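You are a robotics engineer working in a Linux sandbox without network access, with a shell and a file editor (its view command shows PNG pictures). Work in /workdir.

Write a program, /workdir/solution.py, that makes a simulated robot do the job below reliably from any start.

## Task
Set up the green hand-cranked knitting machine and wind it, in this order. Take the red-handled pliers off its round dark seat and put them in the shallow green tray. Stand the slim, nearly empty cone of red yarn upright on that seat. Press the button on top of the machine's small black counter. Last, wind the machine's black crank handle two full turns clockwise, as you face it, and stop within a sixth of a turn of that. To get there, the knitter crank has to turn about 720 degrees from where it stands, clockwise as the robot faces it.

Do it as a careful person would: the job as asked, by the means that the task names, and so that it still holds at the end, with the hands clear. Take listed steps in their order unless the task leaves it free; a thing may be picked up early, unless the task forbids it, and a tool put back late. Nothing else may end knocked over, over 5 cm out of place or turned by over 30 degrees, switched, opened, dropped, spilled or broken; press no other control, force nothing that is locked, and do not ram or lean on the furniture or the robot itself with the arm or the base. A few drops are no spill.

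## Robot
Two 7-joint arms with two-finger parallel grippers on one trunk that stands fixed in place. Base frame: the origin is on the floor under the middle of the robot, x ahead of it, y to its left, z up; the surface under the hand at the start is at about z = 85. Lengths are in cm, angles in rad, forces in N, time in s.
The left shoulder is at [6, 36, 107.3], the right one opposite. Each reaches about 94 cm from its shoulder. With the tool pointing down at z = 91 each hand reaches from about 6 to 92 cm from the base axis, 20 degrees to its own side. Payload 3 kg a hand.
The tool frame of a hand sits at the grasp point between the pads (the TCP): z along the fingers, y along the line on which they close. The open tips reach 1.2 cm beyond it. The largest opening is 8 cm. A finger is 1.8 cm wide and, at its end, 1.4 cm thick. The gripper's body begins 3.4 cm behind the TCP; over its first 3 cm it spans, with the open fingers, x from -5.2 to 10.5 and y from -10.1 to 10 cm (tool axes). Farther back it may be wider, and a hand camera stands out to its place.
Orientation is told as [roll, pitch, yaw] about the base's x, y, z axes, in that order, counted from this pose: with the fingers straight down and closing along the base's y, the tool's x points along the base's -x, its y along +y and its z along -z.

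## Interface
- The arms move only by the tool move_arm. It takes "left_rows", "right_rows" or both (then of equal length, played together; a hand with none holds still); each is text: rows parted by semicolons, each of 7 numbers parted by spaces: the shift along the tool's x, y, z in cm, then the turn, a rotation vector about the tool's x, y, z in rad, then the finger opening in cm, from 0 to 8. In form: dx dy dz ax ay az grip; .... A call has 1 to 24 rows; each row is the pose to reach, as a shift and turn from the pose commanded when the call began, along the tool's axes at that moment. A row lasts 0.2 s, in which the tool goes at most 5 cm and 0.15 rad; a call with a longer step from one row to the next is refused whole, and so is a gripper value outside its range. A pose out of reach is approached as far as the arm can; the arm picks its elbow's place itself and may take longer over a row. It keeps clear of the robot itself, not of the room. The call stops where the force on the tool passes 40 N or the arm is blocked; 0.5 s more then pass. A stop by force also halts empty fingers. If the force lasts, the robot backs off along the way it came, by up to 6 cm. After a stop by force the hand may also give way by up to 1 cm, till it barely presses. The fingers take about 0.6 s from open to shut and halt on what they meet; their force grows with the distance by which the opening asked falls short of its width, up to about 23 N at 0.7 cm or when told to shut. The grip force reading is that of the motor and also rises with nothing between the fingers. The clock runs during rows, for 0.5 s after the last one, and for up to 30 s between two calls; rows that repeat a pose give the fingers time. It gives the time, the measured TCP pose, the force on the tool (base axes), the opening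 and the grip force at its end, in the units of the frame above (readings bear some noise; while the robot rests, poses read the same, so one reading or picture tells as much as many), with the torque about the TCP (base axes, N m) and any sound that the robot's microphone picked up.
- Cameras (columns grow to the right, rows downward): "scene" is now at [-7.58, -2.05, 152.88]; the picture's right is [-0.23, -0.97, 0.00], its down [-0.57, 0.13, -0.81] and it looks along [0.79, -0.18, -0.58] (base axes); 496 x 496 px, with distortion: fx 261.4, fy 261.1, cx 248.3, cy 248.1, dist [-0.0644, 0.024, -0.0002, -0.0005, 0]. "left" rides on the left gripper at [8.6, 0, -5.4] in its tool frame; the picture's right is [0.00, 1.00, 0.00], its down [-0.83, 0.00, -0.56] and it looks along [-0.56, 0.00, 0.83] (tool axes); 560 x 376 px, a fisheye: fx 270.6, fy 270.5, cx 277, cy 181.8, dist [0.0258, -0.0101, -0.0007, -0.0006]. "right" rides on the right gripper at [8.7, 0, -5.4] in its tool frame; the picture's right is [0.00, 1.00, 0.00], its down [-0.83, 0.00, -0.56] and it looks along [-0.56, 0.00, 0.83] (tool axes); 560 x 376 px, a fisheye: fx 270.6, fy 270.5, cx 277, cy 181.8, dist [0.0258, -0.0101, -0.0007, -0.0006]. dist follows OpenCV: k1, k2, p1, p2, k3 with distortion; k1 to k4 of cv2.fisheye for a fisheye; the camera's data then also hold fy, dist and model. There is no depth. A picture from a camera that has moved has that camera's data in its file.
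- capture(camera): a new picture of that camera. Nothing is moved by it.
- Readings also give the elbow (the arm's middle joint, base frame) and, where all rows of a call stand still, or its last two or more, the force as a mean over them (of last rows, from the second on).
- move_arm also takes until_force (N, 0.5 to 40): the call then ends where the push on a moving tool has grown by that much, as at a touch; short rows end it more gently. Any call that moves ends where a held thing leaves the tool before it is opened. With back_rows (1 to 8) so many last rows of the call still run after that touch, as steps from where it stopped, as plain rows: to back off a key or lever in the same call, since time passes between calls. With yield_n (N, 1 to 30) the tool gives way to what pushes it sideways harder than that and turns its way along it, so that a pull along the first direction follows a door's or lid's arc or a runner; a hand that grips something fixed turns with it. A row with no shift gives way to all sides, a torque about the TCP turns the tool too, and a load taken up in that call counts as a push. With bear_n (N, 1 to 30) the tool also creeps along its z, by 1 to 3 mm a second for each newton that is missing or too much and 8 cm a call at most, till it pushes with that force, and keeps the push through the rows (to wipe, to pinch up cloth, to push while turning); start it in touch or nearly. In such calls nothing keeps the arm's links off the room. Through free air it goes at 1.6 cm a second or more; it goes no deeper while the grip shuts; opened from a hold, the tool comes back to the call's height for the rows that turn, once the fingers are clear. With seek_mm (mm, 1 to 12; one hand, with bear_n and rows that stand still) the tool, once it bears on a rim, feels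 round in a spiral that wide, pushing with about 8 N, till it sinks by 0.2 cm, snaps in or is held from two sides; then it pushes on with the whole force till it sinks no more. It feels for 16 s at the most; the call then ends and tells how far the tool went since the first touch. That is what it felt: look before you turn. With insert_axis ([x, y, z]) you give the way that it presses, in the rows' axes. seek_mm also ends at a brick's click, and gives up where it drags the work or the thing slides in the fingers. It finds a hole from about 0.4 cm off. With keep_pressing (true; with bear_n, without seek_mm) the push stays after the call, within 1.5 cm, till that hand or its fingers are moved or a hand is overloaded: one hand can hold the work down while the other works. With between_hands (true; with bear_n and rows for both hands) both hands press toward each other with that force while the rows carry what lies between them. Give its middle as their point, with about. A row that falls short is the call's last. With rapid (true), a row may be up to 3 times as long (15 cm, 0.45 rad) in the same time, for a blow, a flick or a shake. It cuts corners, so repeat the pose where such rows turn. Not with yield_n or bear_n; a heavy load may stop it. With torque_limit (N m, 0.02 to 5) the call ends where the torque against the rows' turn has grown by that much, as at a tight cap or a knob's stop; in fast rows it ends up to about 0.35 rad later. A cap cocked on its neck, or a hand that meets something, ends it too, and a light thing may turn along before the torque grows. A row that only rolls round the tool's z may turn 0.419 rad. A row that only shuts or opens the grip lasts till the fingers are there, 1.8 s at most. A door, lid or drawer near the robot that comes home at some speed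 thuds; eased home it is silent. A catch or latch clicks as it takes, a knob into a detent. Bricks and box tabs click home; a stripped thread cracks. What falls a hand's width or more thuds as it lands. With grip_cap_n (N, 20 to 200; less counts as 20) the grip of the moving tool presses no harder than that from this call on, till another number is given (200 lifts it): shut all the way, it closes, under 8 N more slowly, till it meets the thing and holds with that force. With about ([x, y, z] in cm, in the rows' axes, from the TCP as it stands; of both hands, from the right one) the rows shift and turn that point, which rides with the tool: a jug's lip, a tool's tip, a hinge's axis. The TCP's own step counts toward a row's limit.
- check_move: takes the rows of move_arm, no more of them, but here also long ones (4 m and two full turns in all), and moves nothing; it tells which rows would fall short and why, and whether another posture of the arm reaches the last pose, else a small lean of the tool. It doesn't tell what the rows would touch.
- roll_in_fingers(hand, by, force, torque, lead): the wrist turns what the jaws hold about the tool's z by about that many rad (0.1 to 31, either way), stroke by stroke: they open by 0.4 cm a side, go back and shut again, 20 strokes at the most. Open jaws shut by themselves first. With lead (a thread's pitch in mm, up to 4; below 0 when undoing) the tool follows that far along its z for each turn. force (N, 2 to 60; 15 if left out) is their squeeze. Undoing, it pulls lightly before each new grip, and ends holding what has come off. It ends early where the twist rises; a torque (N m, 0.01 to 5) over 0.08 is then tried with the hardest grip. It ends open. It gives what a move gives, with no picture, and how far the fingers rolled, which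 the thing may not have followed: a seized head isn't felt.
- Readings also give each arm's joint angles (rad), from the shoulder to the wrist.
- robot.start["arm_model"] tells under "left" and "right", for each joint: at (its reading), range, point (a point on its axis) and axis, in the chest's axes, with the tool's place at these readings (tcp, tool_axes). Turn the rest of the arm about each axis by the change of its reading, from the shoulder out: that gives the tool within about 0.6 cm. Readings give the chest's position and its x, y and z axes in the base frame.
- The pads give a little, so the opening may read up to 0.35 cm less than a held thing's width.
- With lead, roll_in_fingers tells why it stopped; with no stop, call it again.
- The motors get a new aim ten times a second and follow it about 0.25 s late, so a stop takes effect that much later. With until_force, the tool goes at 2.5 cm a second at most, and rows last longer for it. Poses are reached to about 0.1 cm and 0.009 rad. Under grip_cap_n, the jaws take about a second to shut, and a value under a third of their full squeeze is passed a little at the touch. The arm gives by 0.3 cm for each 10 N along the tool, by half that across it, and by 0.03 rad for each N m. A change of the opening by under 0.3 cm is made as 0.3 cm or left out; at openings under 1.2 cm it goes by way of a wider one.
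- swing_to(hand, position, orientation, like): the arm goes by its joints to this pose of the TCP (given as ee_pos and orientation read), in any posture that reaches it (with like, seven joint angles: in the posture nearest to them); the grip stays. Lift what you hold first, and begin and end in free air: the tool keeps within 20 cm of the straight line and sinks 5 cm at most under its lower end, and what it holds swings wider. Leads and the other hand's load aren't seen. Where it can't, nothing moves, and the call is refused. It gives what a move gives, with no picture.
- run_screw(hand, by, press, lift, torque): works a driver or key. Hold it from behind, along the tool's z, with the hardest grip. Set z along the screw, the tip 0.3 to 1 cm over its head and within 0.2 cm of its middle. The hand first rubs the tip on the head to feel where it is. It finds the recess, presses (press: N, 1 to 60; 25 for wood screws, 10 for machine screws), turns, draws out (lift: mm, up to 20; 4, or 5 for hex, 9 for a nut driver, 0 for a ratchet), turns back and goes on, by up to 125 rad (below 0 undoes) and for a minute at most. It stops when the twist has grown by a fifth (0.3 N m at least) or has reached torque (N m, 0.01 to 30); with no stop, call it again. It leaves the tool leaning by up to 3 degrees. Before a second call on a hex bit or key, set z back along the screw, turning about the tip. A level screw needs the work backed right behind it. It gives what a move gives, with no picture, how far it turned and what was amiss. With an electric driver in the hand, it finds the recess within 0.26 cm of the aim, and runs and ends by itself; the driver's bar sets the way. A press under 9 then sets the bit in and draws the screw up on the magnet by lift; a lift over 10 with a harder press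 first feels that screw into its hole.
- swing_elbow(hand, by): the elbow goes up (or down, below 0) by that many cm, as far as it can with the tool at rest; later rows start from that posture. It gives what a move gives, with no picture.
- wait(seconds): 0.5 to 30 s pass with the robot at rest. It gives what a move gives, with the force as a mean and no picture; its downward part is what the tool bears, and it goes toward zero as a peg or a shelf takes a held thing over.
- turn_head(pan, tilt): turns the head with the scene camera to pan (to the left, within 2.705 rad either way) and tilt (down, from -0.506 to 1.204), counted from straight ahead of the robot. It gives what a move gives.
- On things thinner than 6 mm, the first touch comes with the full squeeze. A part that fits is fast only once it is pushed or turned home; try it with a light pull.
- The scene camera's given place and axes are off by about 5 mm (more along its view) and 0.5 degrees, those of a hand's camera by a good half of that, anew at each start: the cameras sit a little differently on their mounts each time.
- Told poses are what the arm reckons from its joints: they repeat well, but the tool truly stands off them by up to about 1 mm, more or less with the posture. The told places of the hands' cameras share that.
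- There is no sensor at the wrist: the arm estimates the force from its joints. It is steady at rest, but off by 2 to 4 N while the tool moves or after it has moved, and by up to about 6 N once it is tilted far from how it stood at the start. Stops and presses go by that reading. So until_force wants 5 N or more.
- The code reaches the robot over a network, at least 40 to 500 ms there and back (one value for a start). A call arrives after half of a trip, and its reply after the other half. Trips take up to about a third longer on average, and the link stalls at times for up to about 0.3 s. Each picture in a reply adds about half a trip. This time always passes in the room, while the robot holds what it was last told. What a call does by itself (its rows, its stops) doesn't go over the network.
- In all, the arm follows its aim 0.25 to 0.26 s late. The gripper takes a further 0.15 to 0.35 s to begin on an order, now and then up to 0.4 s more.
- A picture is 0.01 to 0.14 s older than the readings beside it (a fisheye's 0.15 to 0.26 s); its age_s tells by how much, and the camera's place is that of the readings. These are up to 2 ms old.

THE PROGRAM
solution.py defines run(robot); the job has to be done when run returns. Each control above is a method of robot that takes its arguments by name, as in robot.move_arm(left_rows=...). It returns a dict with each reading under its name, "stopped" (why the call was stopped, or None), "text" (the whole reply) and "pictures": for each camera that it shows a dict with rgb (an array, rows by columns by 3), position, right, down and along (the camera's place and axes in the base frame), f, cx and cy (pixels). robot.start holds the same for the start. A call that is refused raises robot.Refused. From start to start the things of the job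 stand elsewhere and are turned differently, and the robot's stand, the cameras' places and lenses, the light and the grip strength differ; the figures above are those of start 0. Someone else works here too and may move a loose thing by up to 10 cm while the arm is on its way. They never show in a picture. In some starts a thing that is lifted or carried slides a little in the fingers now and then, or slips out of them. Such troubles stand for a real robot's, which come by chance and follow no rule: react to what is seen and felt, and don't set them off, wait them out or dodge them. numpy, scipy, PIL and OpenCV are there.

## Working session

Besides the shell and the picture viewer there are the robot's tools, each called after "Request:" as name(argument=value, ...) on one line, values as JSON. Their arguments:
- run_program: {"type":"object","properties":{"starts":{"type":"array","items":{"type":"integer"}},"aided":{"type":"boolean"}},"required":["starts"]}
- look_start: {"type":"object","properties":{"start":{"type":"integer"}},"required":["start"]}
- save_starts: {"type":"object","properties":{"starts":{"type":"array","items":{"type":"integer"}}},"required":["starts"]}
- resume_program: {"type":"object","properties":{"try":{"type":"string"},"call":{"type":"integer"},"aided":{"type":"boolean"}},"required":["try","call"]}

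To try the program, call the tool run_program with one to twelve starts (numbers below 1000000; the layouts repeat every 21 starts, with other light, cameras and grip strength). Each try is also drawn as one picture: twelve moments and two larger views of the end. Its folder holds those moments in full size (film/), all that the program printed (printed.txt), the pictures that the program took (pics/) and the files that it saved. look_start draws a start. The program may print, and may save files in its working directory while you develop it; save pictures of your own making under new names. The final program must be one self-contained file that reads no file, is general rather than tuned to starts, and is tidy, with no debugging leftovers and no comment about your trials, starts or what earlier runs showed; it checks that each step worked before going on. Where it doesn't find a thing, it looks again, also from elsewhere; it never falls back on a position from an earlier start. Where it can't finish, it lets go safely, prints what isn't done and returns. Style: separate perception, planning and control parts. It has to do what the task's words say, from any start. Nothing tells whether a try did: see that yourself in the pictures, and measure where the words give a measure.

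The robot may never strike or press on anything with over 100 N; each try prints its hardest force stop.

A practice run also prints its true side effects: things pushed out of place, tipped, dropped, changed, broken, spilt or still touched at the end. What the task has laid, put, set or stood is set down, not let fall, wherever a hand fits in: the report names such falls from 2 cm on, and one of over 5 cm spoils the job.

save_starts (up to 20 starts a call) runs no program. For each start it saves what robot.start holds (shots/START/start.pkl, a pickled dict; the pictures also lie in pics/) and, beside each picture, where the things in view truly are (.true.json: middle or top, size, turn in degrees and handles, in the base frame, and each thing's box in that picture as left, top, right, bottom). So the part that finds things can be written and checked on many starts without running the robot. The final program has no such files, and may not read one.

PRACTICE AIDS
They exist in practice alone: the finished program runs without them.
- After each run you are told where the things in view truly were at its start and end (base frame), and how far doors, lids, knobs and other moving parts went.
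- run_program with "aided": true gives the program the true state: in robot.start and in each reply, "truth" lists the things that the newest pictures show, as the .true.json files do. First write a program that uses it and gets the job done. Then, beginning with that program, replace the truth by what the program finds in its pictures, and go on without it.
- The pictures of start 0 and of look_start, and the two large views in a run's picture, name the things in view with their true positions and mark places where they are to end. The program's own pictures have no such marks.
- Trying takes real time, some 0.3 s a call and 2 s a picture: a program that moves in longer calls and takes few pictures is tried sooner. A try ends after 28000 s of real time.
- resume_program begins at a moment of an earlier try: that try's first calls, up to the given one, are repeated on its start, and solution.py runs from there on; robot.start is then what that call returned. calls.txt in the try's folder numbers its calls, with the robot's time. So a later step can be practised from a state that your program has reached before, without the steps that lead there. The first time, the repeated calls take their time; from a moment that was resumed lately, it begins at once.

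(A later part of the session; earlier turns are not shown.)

Request:
run_program(starts=[3,16,18,19,21,23,26,27,29,30,31,32], aided=true)

```text
start 3: the program ran to its end; ended at 153 s after 73 calls; force stops 0; side effects: pliers was dropped, not set down; pliers was let fall 6 cm into its place; picture: runs/009_start3/film.png
truly, at the start (base frame, cm): pliers middle [96.8, 25.1, 87.9], turned 90.0 degrees; passed sample tray top [73.0, 48.8, 85.4], turned -179.0 degrees; nearly empty cone middle [63.8, 3.4, 93.7], turned 28.0 degrees; knitter supply seat top [96.0, 25.0, 87.1], turned -90.0 degrees; knitter zero button middle [84.0, 11.5, 91.6], slid to -0.0 (shut 0.0, open 0.4); knitter crank middle [77.8, -2.0, 99.0], turned to 0.0 degrees (shut 0.0, open 360.0); wax ring middle [54.0, 3.5, 85.8], turned 90.0 degrees; knitter cam ring middle [97.0, -2.1, 110.3], turned to 0.0 degrees (shut 0.0, open 360.0); passed sample tray middle [73.0, 48.8, 86.7], turned -179.0 degrees
truly, at the end (base frame, cm): pliers middle [82.1, 41.3, 85.8], turned -178.0 degrees; passed sample tray top [72.8, 49.9, 85.4], turned -175.0 degrees; nearly empty cone middle [63.8, 3.4, 93.7], turned 28.0 degrees; knitter supply seat top [96.0, 25.0, 87.1], turned -90.0 degrees; knitter zero button middle [84.0, 11.5, 91.6], slid to -0.0 (shut 0.0, open 0.4); knitter crank middle [77.8, -2.0, 99.0], turned to 0.0 degrees (shut 0.0, open 360.0)
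truly, parts that move: knitter zero button slides from 0 (shut) to 4 (open) mm: -0 at the start, -0 to -0 on the way, -0 at the end; knitter crank turns from 0 (shut) to 360 (open) degrees: 0 at the start, 0 to 0 on the way, 0 at the end; knitter cam ring turns from 0 (shut) to 360 (open) degrees: 0 at the start, 0 to 0 on the way, 0 at the end; hand winder crank turns from 0 (shut) to 360 (open) degrees: 0 at the start, 0 to 0 on the way, 0 at the end; hand winder platter turns from 0 (shut) to 360 (open) degrees: 0 at the start, 0 to 0 on the way, 0 at the end; guides drawer slides from 0 (shut) to 360 (open) mm: 0 at the start, 0 to 0 on the way, 0 at the end
grasp left pliers  -> True | grasp left pliers  -> True | #35 STOP stopped in row 11 (left hand): the held thing left the tool; the commanded pose is now the measured one
carry left pliers  -> False | put_down left pliers   | search pliers  | grasp left pliers  -> False | search pliers  | search pliers  | search pliers  | search pliers  | Stopped: the pliers could not be put in place. Not done: put the pliers in the tray; stand the cone on the seat; press the counter's button; wind the crank two turns; check that everything is still in

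start 16: the program ran to its end; ended at 225 s after 121 calls; force stops 0; side effects: none; picture: runs/009_start16/film.png
truly, at the start (base frame, cm): pliers middle [86.8, -4.9, 87.9], turned 90.0 degrees; passed sample tray top [53.7, 26.3, 85.4], turned 96.0 degrees; nearly empty cone middle [56.7, -13.9, 93.7], turned 72.0 degrees; knitter supply seat top [86.0, -5.0, 87.1], turned -90.0 degrees; knitter zero button middle [74.0, -18.5, 91.6], slid to -0.0 (shut 0.0, open 0.4); knitter crank middle [67.8, -32.0, 99.0], turned to 0.0 degrees (shut 0.0, open 360.0); knitter cam ring middle [87.0, -32.1, 110.3], turned to 0.0 degrees (shut 0.0, open 360.0); wax ring middle [44.0, -6.4, 85.8], turned 90.0 degrees; passed sample tray middle [53.7, 26.3, 86.7], turned 96.0 degrees
truly, at the end (base frame, cm): pliers middle [52.7, 26.5, 86.2], turned -84.0 degrees; passed sample tray top [53.7, 26.3, 85.4], turned 96.0 degrees; nearly empty cone middle [85.7, -4.9, 95.8], turned 71.0 degrees; knitter supply seat top [86.0, -5.0, 87.1], turned -90.0 degrees; knitter zero button middle [74.0, -18.5, 91.6], slid to -0.0 (shut 0.0, open 0.4); knitter crank middle [67.8, -32.2, 99.0], turned to 717.5 degrees (shut 0.0, open 360.0)
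truly, parts that move: knitter zero button slides from 0 (shut) to 4 (open) mm: -0 at the start, -0 to 4 on the way, -0 at the end; knitter crank turns from 0 (shut) to 360 (open) degrees: 0 at the start, 0 to 717.5 on the way, 717.5 at the end; knitter cam ring turns from 0 (shut) to 360 (open) degrees: 0 at the start, 0 to 0 on the way, 0 at the end; hand winder crank turns from 0 (shut) to 360 (open) degrees: 0 at the start, 0 to 0 on the way, 0 at the end; hand winder platter turns from 0 (shut) to 360 (open) degrees: 0 at the start, 0 to 0 on the way, 0 at the end; guides drawer slides from 0 (shut) to 360 (open) mm: 0 at the start, 0 to 0 on the way, 0 at the end
grasp left pliers  -> True | grasp left pliers  -> True | carry left pliers  -> True | grasp left cone  -> True | carry left cone  -> True | rise right 6  |

start 18: the program ran to its end; ended at 118 s after 77 calls; force stops 1, the hardest at 40 N; side effects: cone end tipped; picture: runs/009_start18/film.png
truly, at the start (base frame, cm): pliers middle [87.4, 0.6, 87.9], turned -97.0 degrees; passed sample tray top [48.0, 26.7, 85.4], turned -163.0 degrees; nearly empty cone middle [60.3, 0.1, 93.7], turned 169.0 degrees; knitter supply seat top [86.0, 0.0, 87.1], turned -90.0 degrees; knitter zero button middle [74.0, -13.5, 91.6], slid to -0.0 (shut 0.0, open 0.4); knitter crank middle [67.8, -27.0, 99.0], turned to 0.0 degrees (shut 0.0, open 360.0); passed sample tray middle [48.0, 26.7, 86.7], turned -163.0 degrees; wax ring middle [44.0, -20.5, 85.8], turned 90.0 degrees; knitter cam ring middle [87.0, -27.1, 110.3], turned to 0.0 degrees (shut 0.0, open 360.0)
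truly, at the end (base frame, cm): pliers middle [48.4, 27.2, 86.2], turned 44.0 degrees; passed sample tray top [47.9, 26.6, 85.4], turned -163.0 degrees; nearly empty cone middle [80.2, 0.5, 90.1], turned 82.0 degrees; knitter supply seat top [86.0, 0.0, 87.1], turned -90.0 degrees; knitter zero button middle [74.0, -13.5, 91.6], slid to -0.0 (shut 0.0, open 0.4); knitter crank middle [67.8, -27.0, 99.0], turned to 0.0 degrees (shut 0.0, open 360.0)
truly, parts that move: knitter zero button slides from 0 (shut) to 4 (open) mm: -0 at the start, -0 to -0 on the way, -0 at the end; knitter crank turns from 0 (shut) to 360 (open) degrees: 0 at the start, 0 to 0 on the way, 0 at the end; knitter cam ring turns from 0 (shut) to 360 (open) degrees: 0 at the start, 0 to 0 on the way, 0 at the end; hand winder crank turns from 0 (shut) to 360 (open) degrees: 0 at the start, 0 to 0 on the way, 0 at the end; hand winder platter turns from 0 (shut) to 360 (open) degrees: 0 at the start, 0 to 0 on the way, 0 at the end; guides drawer slides from 0 (shut) to 360 (open) mm: 0 at the start, 0 to 0 on the way, 0 at the end
grasp left pliers  -> True | grasp left pliers  -> True | carry left pliers  -> True | grasp left cone  -> True | #55 STOP stopped in row 10 (left hand): the force on the tool passed its limit at 40 N (the readings are from afte
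carry left cone  -> False | put_down left cone   | search cone  | search cone  | search cone  | search cone  | search cone  | search cone  | search cone  | Stopped: the cone could not be put in place. Not done: stand the cone on the seat; press the counter's button; wind the crank two turns; check that everything is still in place.

start 19: the program ran to its end; ended at 200 s after 108 calls; force stops 0; side effects: none; picture: runs/009_start19/film.png
truly, at the start (base frame, cm): pliers middle [78.0, -14.9, 87.9], turned -171.0 degrees; passed sample tray top [35.1, 15.7, 85.4], turned -105.0 degrees; nearly empty cone middle [42.0, -44.2, 93.7], turned -175.0 degrees; knitter supply seat top [76.0, -15.0, 87.1], turned -90.0 degrees; knitter zero button middle [64.0, -28.5, 91.6], slid to -0.0 (shut 0.0, open 0.4); knitter crank middle [57.8, -42.0, 99.0], turned to 0.0 degrees (shut 0.0, open 360.0); knitter cam ring middle [77.0, -42.1, 110.3], turned to 0.0 degrees (shut 0.0, open 360.0); wax ring middle [39.0, -32.0, 85.8], turned 90.0 degrees; hand winder platter middle [63.0, 35.5, 98.7], turned to 0.0 degrees (shut 0.0, open 360.0)
truly, at the end (base frame, cm): pliers middle [33.2, 15.5, 86.2], turned -131.0 degrees; passed sample tray top [35.1, 15.7, 85.4], turned -105.0 degrees; nearly empty cone middle [76.0, -14.6, 95.8], turned -145.0 degrees; knitter supply seat top [76.0, -15.0, 87.1], turned -90.0 degrees; knitter zero button middle [64.0, -28.5, 91.6], slid to -0.0 (shut 0.0, open 0.4); knitter crank middle [57.8, -42.0, 99.0], turned to 719.7 degrees (shut 0.0, open 360.0); yarn cone middle [39.0, 77.0, 93.7], turned -99.0 degrees; hand winder platter middle [63.0, 35.5, 98.7], turned to 0.0 degrees (shut 0.0, open 360.0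); hand winder crank middle [51.7, 35.5, 90.2], turned to 0.0 degrees (shut 0.0, open 360.0)
truly, parts that move: knitter zero button slides from 0 (shut) to 4 (open) mm: -0 at the start, -0 to 4 on the way, -0 at the end; knitter crank turns from 0 (shut) to 360 (open) degrees: 0 at the start, 0 to 719.7 on the way, 719.7 at the end; knitter cam ring turns from 0 (shut) to 360 (open) degrees: 0 at the start, 0 to 0 on the way, 0 at the end; hand winder platter turns from 0 (shut) to 360 (open) degrees: 0 at the start, 0 to 0 on the way, 0 at the end; hand winder crank turns from 0 (shut) to 360 (open) degrees: 0 at the start, 0 to 0 on the way, 0 at the end; guides drawer slides from 0 (shut) to 360 (open) mm: 0 at the start, 0 to 0 on the way, 0 at the end
grasp right pliers  -> True | carry right pliers  -> True | grasp right cone  -> True | carry right cone  -> True |

start 21: the program ran to its end; ended at 241 s after 119 calls; force stops 0; side effects: none; picture: runs/009_start21/film.png
truly, at the start (base frame, cm): pliers middle [85.5, 1.6, 87.9], turned 19.0 degrees; passed sample tray top [56.7, 8.8, 85.4], turned 82.0 degrees; nearly empty cone middle [49.8, -40.9, 93.7], turned 80.0 degrees; knitter supply seat top [86.0, 0.0, 87.1], turned -90.0 degrees; knitter zero button middle [74.0, -13.5, 91.6], slid to -0.0 (shut 0.0, open 0.4); knitter crank middle [67.8, -27.0, 99.0], turned to 0.0 degrees (shut 0.0, open 360.0); passed sample tray middle [56.7, 8.8, 86.7], turned 82.0 degrees; knitter cam ring middle [87.0, -27.1, 110.3], turned to 0.0 degrees (shut 0.0, open 360.0); wax ring middle [44.0, -29.5, 85.8], turned 90.0 degrees
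truly, at the end (base frame, cm): pliers middle [58.3, 8.8, 86.2], turned 54.0 degrees; passed sample tray top [56.7, 8.8, 85.4], turned 82.0 degrees; nearly empty cone middle [85.9, 0.4, 95.8], turned 140.0 degrees; knitter supply seat top [86.0, 0.0, 87.1], turned -90.0 degrees; knitter zero button middle [74.0, -13.5, 91.6], slid to -0.0 (shut 0.0, open 0.4); knitter crank middle [67.8, -27.1, 99.0], turned to 719.0 degrees (shut 0.0, open 360.0)
truly, parts that move: knitter zero button slides from 0 (shut) to 4 (open) mm: -0 at the start, -0 to 4 on the way, -0 at the end; knitter crank turns from 0 (shut) to 360 (open) degrees: 0 at the start, 0 to 719 on the way, 719 at the end; knitter cam ring turns from 0 (shut) to 360 (open) degrees: 0 at the start, 0 to 0 on the way, 0 at the end; hand winder platter turns from 0 (shut) to 360 (open) degrees: 0 at the start, 0 to 0 on the way, 0 at the end; hand winder crank turns from 0 (shut) to 360 (open) degrees: 0 at the start, 0 to 0 on the way, 0 at the end; guides drawer slides from 0 (shut) to 360 (open) mm: 0 at the start, 0 to 0 on the way, 0 at the end
grasp left pliers  -> True | carry left pliers  -> True |    REFUSED swing_to it found no way there; nothing moved
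rise left 6  |    REFUSED swing_to it found no way there; nothing moved
rise left 6  |    REFUSED swing_to it found no way there; nothing moved
rise left 6  | search cone  | grasp right cone  -> True | carry right cone  -> True |

start 23: the program ran to its end; ended at 177 s after 103 calls; force stops 0; side effects: none; picture: runs/009_start23/film.png
truly, at the start (base frame, cm): pliers middle [84.8, 24.2, 87.9], turned 117.0 degrees; passed sample tray top [49.2, 65.3, 85.4], turned -10.0 degrees; nearly empty cone middle [60.4, 23.7, 93.7], turned -39.0 degrees; knitter supply seat top [86.0, 25.0, 87.1], turned -90.0 degrees; knitter zero button middle [74.0, 11.5, 91.6], slid to -0.0 (shut 0.0, open 0.4); knitter crank middle [67.8, -2.0, 99.0], turned to 0.0 degrees (shut 0.0, open 360.0); knitter cam ring middle [87.0, -2.2, 110.3], turned to 0.0 degrees (shut 0.0, open 360.0); wax ring middle [44.0, 22.8, 85.8], turned 90.0 degrees
truly, at the end (base frame, cm): pliers middle [48.5, 64.8, 86.2], turned -163.0 degrees; passed sample tray top [49.2, 65.2, 85.4], turned -10.0 degrees; nearly empty cone middle [86.0, 25.1, 95.8], turned -9.0 degrees; knitter supply seat top [86.0, 25.0, 87.1], turned -90.0 degrees; knitter zero button middle [74.0, 11.5, 91.6], slid to -0.0 (shut 0.0, open 0.4); knitter crank middle [67.8, -2.0, 99.0], turned to 720.6 degrees (shut 0.0, open 360.0)
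truly, parts that move: knitter zero button slides from 0 (shut) to 4 (open) mm: -0 at the start, -0 to 4 on the way, -0 at the end; knitter crank turns from 0 (shut) to 360 (open) degrees: 0 at the start, 0 to 720.6 on the way, 720.6 at the end; knitter cam ring turns from 0 (shut) to 360 (open) degrees: 0 at the start, 0 to 0 on the way, 0 at the end; hand winder crank turns from 0 (shut) to 360 (open) degrees: 0 at the start, 0 to 0 on the way, 0 at the end; hand winder platter turns from 0 (shut) to 360 (open) degrees: 0 at the start, 0 to 0 on the way, 0 at the end; guides drawer slides from 0 (shut) to 360 (open) mm: 0 at the start, 0 to 0 on the way, 0 at the end
grasp left pliers  -> True | carry left pliers  -> True | grasp left cone  -> True | carry left cone  -> True |

start 26: the program ran to its end; ended at 242 s after 122 calls; force stops 0; side effects: none; picture: runs/009_start26/film.png
truly, at the start (base frame, cm): pliers middle [81.7, -5.3, 87.9], turned -127.0 degrees; passed sample tray top [43.6, 32.7, 85.4], turned 122.0 degrees; nearly empty cone middle [60.4, -5.2, 93.7], turned 12.0 degrees; knitter supply seat top [81.0, -5.0, 87.1], turned -90.0 degrees; knitter zero button middle [69.0, -18.5, 91.6], slid to -0.0 (shut 0.0, open 0.4); knitter crank middle [62.8, -32.0, 99.0], turned to 0.0 degrees (shut 0.0, open 360.0); knitter cam ring middle [82.0, -32.2, 110.3], turned to 0.0 degrees (shut 0.0, open 360.0); wax ring middle [39.0, -5.1, 85.8], turned 90.0 degrees; passed sample tray middle [43.6, 32.7, 86.7], turned 122.0 degrees
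truly, at the end (base frame, cm): pliers middle [42.3, 31.8, 86.2], turned -86.0 degrees; passed sample tray top [43.6, 32.8, 85.4], turned 122.0 degrees; nearly empty cone middle [79.2, -5.3, 95.8], turned 38.0 degrees; knitter supply seat top [81.0, -5.0, 87.1], turned -90.0 degrees; knitter zero button middle [69.0, -18.5, 91.6], slid to -0.0 (shut 0.0, open 0.4); knitter crank middle [62.8, -32.2, 99.0], turned to 718.1 degrees (shut 0.0, open 360.0); hand winder crank middle [56.7, 45.5, 90.2], turned to 0.0 degrees (shut 0.0, open 360.0)
truly, parts that move: knitter zero button slides from 0 (shut) to 4 (open) mm: -0 at the start, -0 to 4 on the way, -0 at the end; knitter crank turns from 0 (shut) to 360 (open) degrees: 0 at the start, 0 to 718.1 on the way, 718.1 at the end; knitter cam ring turns from 0 (shut) to 360 (open) degrees: 0 at the start, 0 to 0 on the way, 0 at the end; hand winder platter turns from 0 (shut) to 360 (open) degrees: 0 at the start, 0 to 0 on the way, 0 at the end; hand winder crank turns from 0 (shut) to 360 (open) degrees: 0 at the start, 0 to 0 on the way, 0 at the end; guides drawer slides from 0 (shut) to 360 (open) mm: 0 at the start, 0 to 0 on the way, 0 at the end
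grasp right pliers  -> True | #27 STOP stopped in row 18 (right hand): the held thing left the tool; the commanded pose is now the measured one 
carry right pliers  -> False | put_down right pliers   | grasp right pliers  -> True | carry right pliers  -> True | grasp right cone  -> True | carry right cone  -> True | rise right 6  |

start 27: the program ran to its end; ended at 183 s after 100 calls; force stops 0; side effects: none; picture: runs/009_start27/film.png
truly, at the start (base frame, cm): pliers middle [79.7, -1.1, 87.9], turned 106.0 degrees; passed sample tray top [46.3, 16.1, 85.4], turned 88.0 degrees; nearly empty cone middle [60.8, -6.8, 93.7], turned 95.0 degrees; knitter supply seat top [81.0, 0.0, 87.1], turned -90.0 degrees; knitter zero button middle [69.0, -13.5, 91.6], slid to -0.0 (shut 0.0, open 0.4); knitter crank middle [62.8, -27.0, 99.0], turned to 0.0 degrees (shut 0.0, open 360.0); wax ring middle [39.0, -24.8, 85.8], turned 90.0 degrees; knitter cam ring middle [82.0, -27.1, 110.3], turned to 0.0 degrees (shut 0.0, open 360.0); passed sample tray middle [46.3, 16.1, 86.7], turned 88.0 degrees
truly, at the end (base frame, cm): pliers middle [47.3, 15.8, 86.2], turned 88.0 degrees; passed sample tray top [46.3, 16.1, 85.4], turned 88.0 degrees; nearly empty cone middle [81.0, 0.4, 95.8], turned 140.0 degrees; knitter supply seat top [81.0, 0.0, 87.1], turned -90.0 degrees; knitter zero button middle [69.0, -13.5, 91.6], slid to -0.0 (shut 0.0, open 0.4); knitter crank middle [62.8, -27.0, 99.0], turned to 720.0 degrees (shut 0.0, open 360.0); hand winder crank middle [56.7, 50.5, 90.2], turned to 0.0 degrees (shut 0.0, open 360.0); hand winder platter middle [68.0, 50.5, 98.7], turned to 0.0 degrees (shut 0.0, open 360.0)
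truly, parts that move: knitter zero button slides from 0 (shut) to 4 (open) mm: -0 at the start, -0 to 4 on the way, -0 at the end; knitter crank turns from 0 (shut) to 360 (open) degrees: 0 at the start, 0 to 720 on the way, 720 at the end; knitter cam ring turns from 0 (shut) to 360 (open) degrees: 0 at the start, 0 to 0 on the way, 0 at the end; hand winder platter turns from 0 (shut) to 360 (open) degrees: 0 at the start, 0 to 0 on the way, 0 at the end; hand winder crank turns from 0 (shut) to 360 (open) degrees: 0 at the start, 0 to 0 on the way, 0 at the end; guides drawer slides from 0 (shut) to 360 (open) mm: 0 at the start, 0 to 0 on the way, 0 at the end
grasp left pliers  -> True | carry left pliers  -> True | grasp left cone  -> True | carry left cone  -> True |

start 29: the program ran to its end; ended at 201 s after 105 calls; force stops 0; side effects: none; picture: runs/009_start29/film.png
truly, at the start (base frame, cm): pliers middle [78.7, -20.3, 87.9], turned -79.0 degrees; passed sample tray top [43.7, 0.2, 85.4], turned -52.0 degrees; nearly empty cone middle [50.3, -23.1, 93.7], turned -64.0 degrees; knitter supply seat top [81.0, -20.0, 87.1], turned -90.0 degrees; knitter zero button middle [69.0, -33.5, 91.6], slid to -0.0 (shut 0.0, open 0.4); knitter crank middle [62.8, -47.0, 99.0], turned to 0.0 degrees (shut 0.0, open 360.0); passed sample tray middle [43.7, 0.2, 86.7], turned -52.0 degrees; wax ring middle [39.0, -32.8, 85.8], turned 90.0 degrees; hand winder platter middle [68.0, 30.5, 98.7], turned to 0.0 degrees (shut 0.0, open 360.0); hand winder crank middle [56.7, 30.5, 90.2], turned to 0.0 degrees (shut 0.0, open 360.0)
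truly, at the end (base frame, cm): pliers middle [44.2, -0.2, 86.2], turned -25.0 degrees; passed sample tray top [43.7, 0.2, 85.4], turned -52.0 degrees; nearly empty cone middle [80.8, -19.7, 95.8], turned -49.0 degrees; knitter supply seat top [81.0, -20.0, 87.1], turned -90.0 degrees; knitter zero button middle [69.0, -33.5, 91.6], slid to -0.0 (shut 0.0, open 0.4); knitter crank middle [62.8, -46.9, 99.0], turned to 720.8 degrees (shut 0.0, open 360.0)
truly, parts that move: knitter zero button slides from 0 (shut) to 4 (open) mm: -0 at the start, -0 to 4 on the way, -0 at the end; knitter crank turns from 0 (shut) to 360 (open) degrees: 0 at the start, 0 to 720.8 on the way, 720.8 at the end; hand winder platter turns from 0 (shut) to 360 (open) degrees: 0 at the start, 0 to 0 on the way, 0 at the end; hand winder crank turns from 0 (shut) to 360 (open) degrees: 0 at the start, 0 to 0 on the way, 0 at the end; guides drawer slides from 0 (shut) to 360 (open) mm: 0 at the start, 0 to 0 on the way, 0 at the end; knitter cam ring turns from 0 (shut) to 360 (open) degrees: 0 at the start, 0 to 0 on the way, 0 at the end
grasp right pliers  -> True | carry right pliers  -> True | grasp right cone  -> True | carry right cone  -> True |

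start 30: the program ran to its end; ended at 221 s after 102 calls; force stops 0; side effects: none; picture: runs/009_start30/film.png
truly, at the start (base frame, cm): pliers middle [78.1, 5.1, 87.9], turned -109.0 degrees; passed sample tray top [35.9, 31.2, 85.4], turned 49.0 degrees; nearly empty cone middle [38.1, 4.9, 93.7], turned 20.0 degrees; knitter supply seat top [76.0, 5.0, 87.1], turned -90.0 degrees; knitter zero button middle [64.0, -8.5, 91.6], slid to -0.0 (shut 0.0, open 0.4); knitter crank middle [57.8, -22.0, 99.0], turned to 0.0 degrees (shut 0.0, open 360.0); knitter cam ring middle [77.0, -22.2, 110.3], turned to 0.0 degrees (shut 0.0, open 360.0); wax ring middle [46.3, -12.0, 85.8], turned 90.0 degrees; passed sample tray middle [35.9, 31.2, 86.7], turned 49.0 degrees
truly, at the end (base frame, cm): pliers middle [36.3, 31.8, 86.2], turned 77.0 degrees; passed sample tray top [35.9, 31.2, 85.4], turned 49.0 degrees; nearly empty cone middle [75.8, 5.0, 95.8], turned 65.0 degrees; knitter supply seat top [76.0, 5.0, 87.1], turned -90.0 degrees; knitter zero button middle [64.0, -8.5, 91.6], slid to -0.0 (shut 0.0, open 0.4); knitter crank middle [57.8, -22.0, 99.0], turned to 719.6 degrees (shut 0.0, open 360.0); hand winder platter middle [63.0, 55.5, 98.7], turned to 0.0 degrees (shut 0.0, open 360.0); hand winder crank middle [51.7, 55.5, 90.2], turned to 0.0 degrees (shut 0.0, open 360.0)
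truly, parts that move: knitter zero button slides from 0 (shut) to 4 (open) mm: -0 at the start, -0 to 4 on the way, -0 at the end; knitter crank turns from 0 (shut) to 360 (open) degrees: 0 at the start, 0 to 719.6 on the way, 719.6 at the end; knitter cam ring turns from 0 (shut) to 360 (open) degrees: 0 at the start, 0 to 0 on the way, 0 at the end; hand winder platter turns from 0 (shut) to 360 (open) degrees: 0 at the start, 0 to 0 on the way, 0 at the end; hand winder crank turns from 0 (shut) to 360 (open) degrees: 0 at the start, 0 to 0 on the way, 0 at the end; guides drawer slides from 0 (shut) to 360 (open) mm: 0 at the start, 0 to 0 on the way, 0 at the end
grasp left pliers  -> True | carry left pliers  -> True | grasp left cone  -> True | carry left cone  -> True |

start 31: the program ran to its end; ended at 202 s after 119 calls; force stops 0; side effects: pliers was let fall 3 cm into its place; picture: runs/009_start31/film.png
truly, at the start (base frame, cm): pliers middle [81.8, 5.1, 87.9], turned 90.0 degrees; passed sample tray top [40.5, 21.8, 85.4], turned -104.0 degrees; nearly empty cone middle [49.0, -10.8, 93.7], turned -28.0 degrees; knitter supply seat top [81.0, 5.0, 87.1], turned -90.0 degrees; knitter zero button middle [69.0, -8.5, 91.6], slid to -0.0 (shut 0.0, open 0.4); knitter crank middle [62.8, -22.0, 99.0], turned to 0.0 degrees (shut 0.0, open 360.0); knitter cam ring middle [82.0, -22.1, 110.3], turned to 0.0 degrees (shut 0.0, open 360.0); passed sample tray middle [40.5, 21.8, 86.7], turned -104.0 degrees; hand winder platter middle [68.0, 55.5, 98.7], turned to 0.0 degrees (shut 0.0, open 360.0); hand winder crank middle [56.7, 55.5, 90.2], turned to 0.0 degrees (shut 0.0, open 360.0)
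truly, at the end (base frame, cm): pliers middle [79.0, 5.5, 87.9], turned 104.0 degrees; passed sample tray top [40.5, 21.8, 85.4], turned -104.0 degrees; nearly empty cone middle [49.0, -10.8, 93.7], turned -28.0 degrees; knitter supply seat top [81.0, 5.0, 87.1], turned -90.0 degrees; knitter zero button middle [69.0, -8.5, 91.6], slid to -0.0 (shut 0.0, open 0.4); knitter crank middle [62.8, -22.0, 99.0], turned to 0.0 degrees (shut 0.0, open 360.0); hand winder crank middle [56.7, 55.5, 90.2], turned to 0.0 degrees (shut 0.0, open 360.0); hand winder platter middle [68.0, 55.5, 98.7], turned to 0.0 degrees (shut 0.0, open 360.0)
truly, parts that move: knitter zero button slides from 0 (shut) to 4 (open) mm: -0 at the start, -0 to -0 on the way, -0 at the end; knitter crank turns from 0 (shut) to 360 (open) degrees: 0 at the start, 0 to 0 on the way, 0 at the end; knitter cam ring turns from 0 (shut) to 360 (open) degrees: 0 at the start, 0 to 0 on the way, 0 at the end; hand winder platter turns from 0 (shut) to 360 (open) degrees: 0 at the start, 0 to 0 on the way, 0 at the end; hand winder crank turns from 0 (shut) to 360 (open) degrees: 0 at the start, 0 to 0 on the way, 0 at the end; guides drawer slides from 0 (shut) to 360 (open) mm: 0 at the start, 0 to 0 on the way, 0 at the end
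grasp left pliers  -> True | #20 STOP stopped in row 4 (left hand): the held thing left the tool; the commanded pose is now the measured one
carry left pliers  -> False | put_down left pliers   | search pliers  | grasp left pliers  -> False | rise left 10  | search pliers  | grasp left pliers  -> False | rise left 10  | search pliers  | grasp left pliers  -> False | rise left 10  | search pliers  | grasp left pliers  -> False | search pliers  | grasp left pliers  -> False | rise left 10  | search pliers  | grasp left pliers  -> False | rise left 10  | search pliers  | grasp left pliers  -> False | search pliers  | Stopped: the pliers could not be put in place. Not done: put the pliers in the tray; stand the cone on the seat; press the counter's button; wind the crank two turns; check that everything is still in

start 32: the program ran to its end; ended at 120 s after 74 calls; force stops 0; side effects: pliers was dropped, not set down; pliers was let fall 5 cm into its place; picture: runs/009_start32/film.png
truly, at the start (base frame, cm): pliers middle [86.8, 25.1, 87.9], turned 90.0 degrees; passed sample tray top [43.5, 45.3, 85.4], turned 1.0 degrees; nearly empty cone middle [60.4, 31.7, 93.7], turned 175.0 degrees; knitter supply seat top [86.0, 25.0, 87.1], turned -90.0 degrees; knitter zero button middle [74.0, 11.5, 91.6], slid to -0.0 (shut 0.0, open 0.4); knitter crank middle [67.8, -2.0, 99.0], turned to 0.0 degrees (shut 0.0, open 360.0); wax ring middle [40.5, 8.0, 85.8], turned 90.0 degrees; passed sample tray middle [43.5, 45.3, 86.7], turned 1.0 degrees
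truly, at the end (base frame, cm): pliers middle [59.3, 49.3, 86.2], turned 58.0 degrees; passed sample tray top [41.9, 46.4, 85.4], turned 4.0 degrees; nearly empty cone middle [60.4, 31.7, 93.7], turned 175.0 degrees; knitter supply seat top [86.0, 25.0, 87.1], turned -90.0 degrees; knitter zero button middle [74.0, 11.5, 91.6], slid to -0.0 (shut 0.0, open 0.4); knitter crank middle [67.8, -2.0, 99.0], turned to 0.0 degrees (shut 0.0, open 360.0); passed sample tray middle [41.9, 46.4, 86.7], turned 4.0 degrees
truly, parts that move: knitter zero button slides from 0 (shut) to 4 (open) mm: -0 at the start, -0 to -0 on the way, -0 at the end; knitter crank turns from 0 (shut) to 360 (open) degrees: 0 at the start, 0 to 0 on the way, 0 at the end; hand winder crank turns from 0 (shut) to 360 (open) degrees: 0 at the start, 0 to 0 on the way, 0 at the end; hand winder platter turns from 0 (shut) to 360 (open) degrees: 0 at the start, 0 to 0 on the way, 0 at the end; knitter cam ring turns from 0 (shut) to 360 (open) degrees: 0 at the start, 0 to 0 on the way, 0 at the end; guides drawer slides from 0 (shut) to 360 (open) mm: 0 at the start, 0 to 0 on the way, 0 at the end
grasp left pliers  -> True | #21 STOP stopped in row 22 (left hand): the held thing left the tool; the commanded pose is now the measured one
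carry left pliers  -> False | put_down left pliers   | search pliers  | grasp left pliers  -> False | Stopped: the pliers cannot be found. Not done: put the pliers in the tray; stand the cone on the seat; press the counter's button; wind the crank two turns; check that everything is still in place.
```

```bash
cd /workdir && ls && wc -l src/*.py && cat src/a_geometry.py && cat build.sh dev/dbg.py dev/log.sh
```

```text
build.sh
dev
old
pics
runs
shots
solution.py
src
start0
  182 src/a_geometry.py
  368 src/b_percept.py
  591 src/c_plan.py
  146 src/d_control.py
  340 src/e_job.py
 1627 total
"""Set up the hand-cranked knitting machine and wind it.

Pliers from the seat into the tray, the yarn cone onto the seat, the counter's
button pressed, the crank wound two turns clockwise.

Parts: geometry and shapes, perception, planning, control, and the job itself.
Lengths are in cm, angles in rad, forces in N; places are in the base frame.
"""
import itertools
from dataclasses import dataclass

import cv2
import numpy as np
from scipy.spatial.distance import cdist
from scipy.spatial.transform import Rotation

# =============================================================================
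# Geometry and shapes
# =============================================================================

X, Y, Z = np.eye(3)
HANDS = ("left", "right")
OTHER = {"left": "right", "right": "left"}
FINGERS_DOWN = np.diag([-1.0, 1.0, -1.0])


def unit(v):
    v = np.asarray(v, float)
    return v / np.maximum(np.linalg.norm(v, axis=-1, keepdims=True), 1e-9)


def wrap(angle):
    return (angle + np.pi) % (2 * np.pi) - np.pi


def turn(axis, angle):
    """Rotation matrices about the x, y or z axis (0, 1, 2); angle may be an array."""
    angle = np.asarray(angle, float)
    i, j = (axis + 1) % 3, (axis + 2) % 3
    m = np.zeros(angle.shape + (3, 3))
    m[..., axis, axis] = 1
    m[..., i, i] = m[..., j, j] = np.cos(angle)
    m[..., j, i] = np.sin(angle)
    m[..., i, j] = -m[..., j, i]
    return m


def rotvec(matrix):
    return Rotation.from_matrix(matrix).as_rotvec()


def rotation(vector):
    return Rotation.from_rotvec(vector).as_matrix()


def axes_from(z, x):
    """The frame with this z axis whose x axis is nearest to x."""
    z = unit(z)
    x = unit(x - z * np.dot(z, x))
    return np.column_stack([x, np.cross(z, x), z])


def bearing(v):
    return np.arctan2(v[1], v[0])


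class Pose:
    """A place p and axes R."""

    def __init__(self, p=(0, 0, 0), R=np.eye(3)):
        self.p, self.R = np.array(p, float), R

    @classmethod
    def flat(cls, x, y, z, yaw):
        return cls((x, y, z), turn(2, yaw))

    def __call__(self, points):
        return np.asarray(points, float) @ self.R.T + self.p

    def __mul__(self, other):
        return Pose(self(other.p), self.R @ other.R)

    def local(self, points):
        return (np.asarray(points, float) - self.p) @ self.R

    def inverse(self):
        return Pose(-self.p @ self.R, self.R.T)

    def moved(self, shift):
        return Pose(self.p + shift, self.R)

    def backed(self, distance):
        return self.moved(-distance * self.R[:, 2])

    def distance(self, other):
        return np.linalg.norm(self.p - other.p)

    def angle(self, other):
        return np.linalg.norm(rotvec(self.R.T @ other.R))

    @property
    def yaw(self):
        return bearing(self.R[:, 0])


def box(low, high):
    return np.array(list(itertools.product(*zip(low, high))), float)


def rings(profile, centre=(0, 0), count=24):
    """Points of a body of revolution about z, from (height, radius) pairs."""
    a = np.linspace(0, 2 * np.pi, count, endpoint=False)
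    return np.vstack([np.column_stack([centre[0] + r * np.cos(a), centre[1] + r * np.sin(a),
                                       np.full(count, z)]) for z, r in profile])


def beads(start, end, count, radius):
    """Spheres (x, y, z, radius) along a line."""
    return np.column_stack([np.linspace(start, end, count), np.full(count, radius)])


BENCH_Z = 85.0

# The machine, from the point of the bench under the seat's middle: x to its back, y to its left.
PLATE = ((-14.7, -44.7, 0.0), (15.8, 10.7, 1.5))
SEAT_RADIUS, SEAT_TOP = 8.4, 2.1
COUNTER = ((-14.0, -16.85, 1.5), (-10.0, -10.15, 5.8))
BUTTON = np.array([-12.0, -13.5, 7.1])
BUTTON_TRAVEL = 0.4
HEAD_AXIS = (1.0, -27.0)
HEAD_DRUMS = ((0.0, 20.0, 12.0), (19.0, 24.0, 12.0), (24.0, 36.0, 9.5))  # low, high, radius
GEARBOX = ((-17.0, -31.5, 13.0), (-6.0, -22.5, 23.5))
MAST = ((14.0, -14.0, 0.0), (14.0, -14.0, 51.0), (0.0, 0.0, 51.0))
CRANK_AXIS = (-27.0, 18.5)  # y, z
CRANK_RADIUS = 7.0
HANDLE_END, HANDLE_ROOT, HANDLE_RADIUS = -23.0, -16.2, 1.05

# The tray, from the middle of its underside, x along its long side.
TRAY_OUTER, TRAY_INNER, TRAY_FLOOR, TRAY_RIM = (10.65, 7.65), (9.5, 6.5), 0.4, 3.5

# The cone, from the middle of its foot: (height, radius).
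CONE_YARN = ((0.7, 3.3), (2.2, 3.65), (14.8, 2.6), (15.8, 1.9))
CONE_TUBE = ((15.9, 1.85), (17.4, 1.75))
CONE_HEIGHT = 17.4

# The pliers, from their middle, x toward the jaws: (x, y, radius) along one handle.
PLIERS_HANDLE = ((0.9, 1.5, 0.8), (-4.0, 2.05, 0.73), (-8.0, 2.05, 0.66))
PLIERS_HEAD = ((3.2, 1.2), (7.0, 1.2), (8.65, 0.65))  # x, half width
PLIERS_RISE = 0.8  # of their middle over what they lie on


def handle_point(angle, x):
    """A point of the crank handle's axis; the angle runs clockwise from the bottom."""
    return np.array([x, CRANK_AXIS[0] + CRANK_RADIUS * np.sin(angle),
                     CRANK_AXIS[1] - CRANK_RADIUS * np.cos(angle)])


def crank_angle(point):
    """The angle at which the crank's handle is nearest to a point in the machine's axes."""
    return np.arctan2(point[1] - CRANK_AXIS[0], CRANK_AXIS[1] - point[2])


def cone_radius(height):
    return np.interp(height, *zip(*(CONE_YARN + CONE_TUBE)))


def upright(cone):
    return cone.R[2, 2] > np.cos(0.25)


def surface_under(point, machine, tray=None):
    """Height of the seat, plate, tray floor or bench at a place."""
    x, y, _ = machine.local(point)
    if np.hypot(x, y) < SEAT_RADIUS:
        return machine.p[2] + SEAT_TOP
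    if PLATE[0][0] < x < PLATE[1][0] and PLATE[0][1] < y < PLATE[1][1]:
        return machine.p[2] + PLATE[1][2]
    if tray is not None and (np.abs(tray.local(point)[:2]) < TRAY_INNER).all():
        return tray.p[2] + TRAY_FLOOR
    return machine.p[2]


#!/bin/bash
cd /workdir
python - "$@" <<'P'
import glob,sys
parts=[open(f).read().strip('\n') for f in sorted(glob.glob('src/*.py'))+sys.argv[1:]]
open('solution.py','w').write('\n\n\n'.join(parts)+'\n')
P
python -c "import ast;ast.parse(open('solution.py').read())" && wc -l solution.py


# ---- development only ----
import time as _time
np.set_printoptions(precision=2, suppress=True, linewidth=200)
import builtins as _b
_log = open('log.txt', 'w'); _notes = []
def print(*a):
    _b.print(*a, file=_log, flush=True)
    t = ' '.join(map(str, a))
    if t.startswith('Stopped') or 'REFUSED' in t: _b.print(t[:200])
    elif 'STOP' in t and 'as much as was asked' not in t: _b.print(t.split()[0], t[t.index('STOP'):][:110])
    elif t.split()[0] in ('grasp', 'carry', 'hoist', 'put_down', 'search', 'rise') and not t.startswith('search tray -> None'): _b.print(t.split('(')[0].replace('-> None', ''), end='| ')
class _Spy:
    def __init__(s, r): s.r, s.start, s.Refused, s.n, s.hand, s.last = r, r.start, r.Refused, 0, 'left', {}
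    def __getattr__(s, name):
        f = getattr(s.r, name)
        def call(**kw):
            try: t = f(**kw)
            except s.Refused as e:
                print('   REFUSED', name, str(e)[:200]); raise
            s.n += 1
            h = kw.get('hand') or ('left' if 'left_rows' in kw else 'right' if 'right_rows' in kw else s.hand); s.hand = h
            if name == 'capture':
                print(f'   #{s.n} capture', kw['camera'])
                for x in t.get('truth', []):
                    if x['name'] in ('pliers', 'nearly empty cone', 'passed sample tray') and 'centre' in x and s.last.get(x['name']) != (v := (x['centre'], x.get('yaw'), x.get('tilt'))):
                        s.last[x['name']] = v; print('      true', x['name'], *v)
            else:
                rows = kw.get(h + '_rows', '')
                print(f"   #{s.n} {name} {h[0]} n={rows.count(';') + 1} t={t['time']} p={t[h + '_ee_pos']} o={t[h + '_orientation']} F={t[h + '_wrist_force']} gap={t[h + '_finger_gap']}/{t[h + '_finger_force']}"
                      + (f" q={np.array(t[h + '_joint angles'])} d={np.abs(np.array(t[h + '_joint angles']) - kw['like']).max():.2f}" if name == 'swing_to' else '')
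                      + (f" STOP {t['stopped']}" if t['stopped'] else '')
                      + ''.join(f' {k}={v}' for k, v in t.items() if 'sound' in k or 'heard' in k))
            return t
        return call
_run = run
def run(robot): _run(_Spy(robot))
def _wrap(cls, name, show=lambda r: r):
    f = getattr(cls, name)
    def g(*a, **k):
        t = _time.process_time(); r = f(*a, **k)
        print(f'{name}', *[x if isinstance(x, (str, int, float)) else getattr(x, 'name', '') for x in a[1:]], '->', show(a[0], r), f'({_time.process_time() - t:.1f}s)')
        return r
    setattr(cls, name, g)
def _ps(p): return None if p is None else f'{p.p} yaw {np.degrees(p.yaw):.0f} up {p.R[2,2]:.2f}'
_spot = Lookout.spot
def _sp(s, name, *a):
    r = _spot(s, name, *a); print('spot', name, _ps(getattr(s.scene, name)) if r else None); return r
Lookout.spot = _sp
_wrap(Lookout, 'refine_machine', lambda s, r: (r, _ps(s.scene.machine)))
_wrap(Lookout, 'crank', lambda s, r: (r, round(float(np.degrees(s.scene.crank)))))
_wrap(Lookout, 'search', lambda s, r: r)
_wrap(Mover, 'best_plan', lambda s, r: r and (r[0], r[1], [(x.droop, x.swivel) for x in r[2:] if isinstance(x, Fork)], len(r)))
for _n in ('grasp', 'carry', 'hoist', 'put_down', 'let_go', 'press_button', 'wind', 'check'): _wrap(Job, _n, lambda s, r: r)
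_wrap(Mover, 'rise', lambda s, r: r)
_fb = find_button
def find_button(v, m):
    r = _fb(v, m); print('button', r, m(BUTTON)); return r
_wrap(Lookout, 'tray_unmoved', lambda s, r: r)
#!/bin/bash
# usage: log.sh run from to  (filters)
grep -v "true knitter" runs/$1/log.txt | cut -c1-190 | awk -v a=$2 -v b=$3 '/^   #[0-9]+/{n=substr($1,2)+0} n>=a && n<=b'
```

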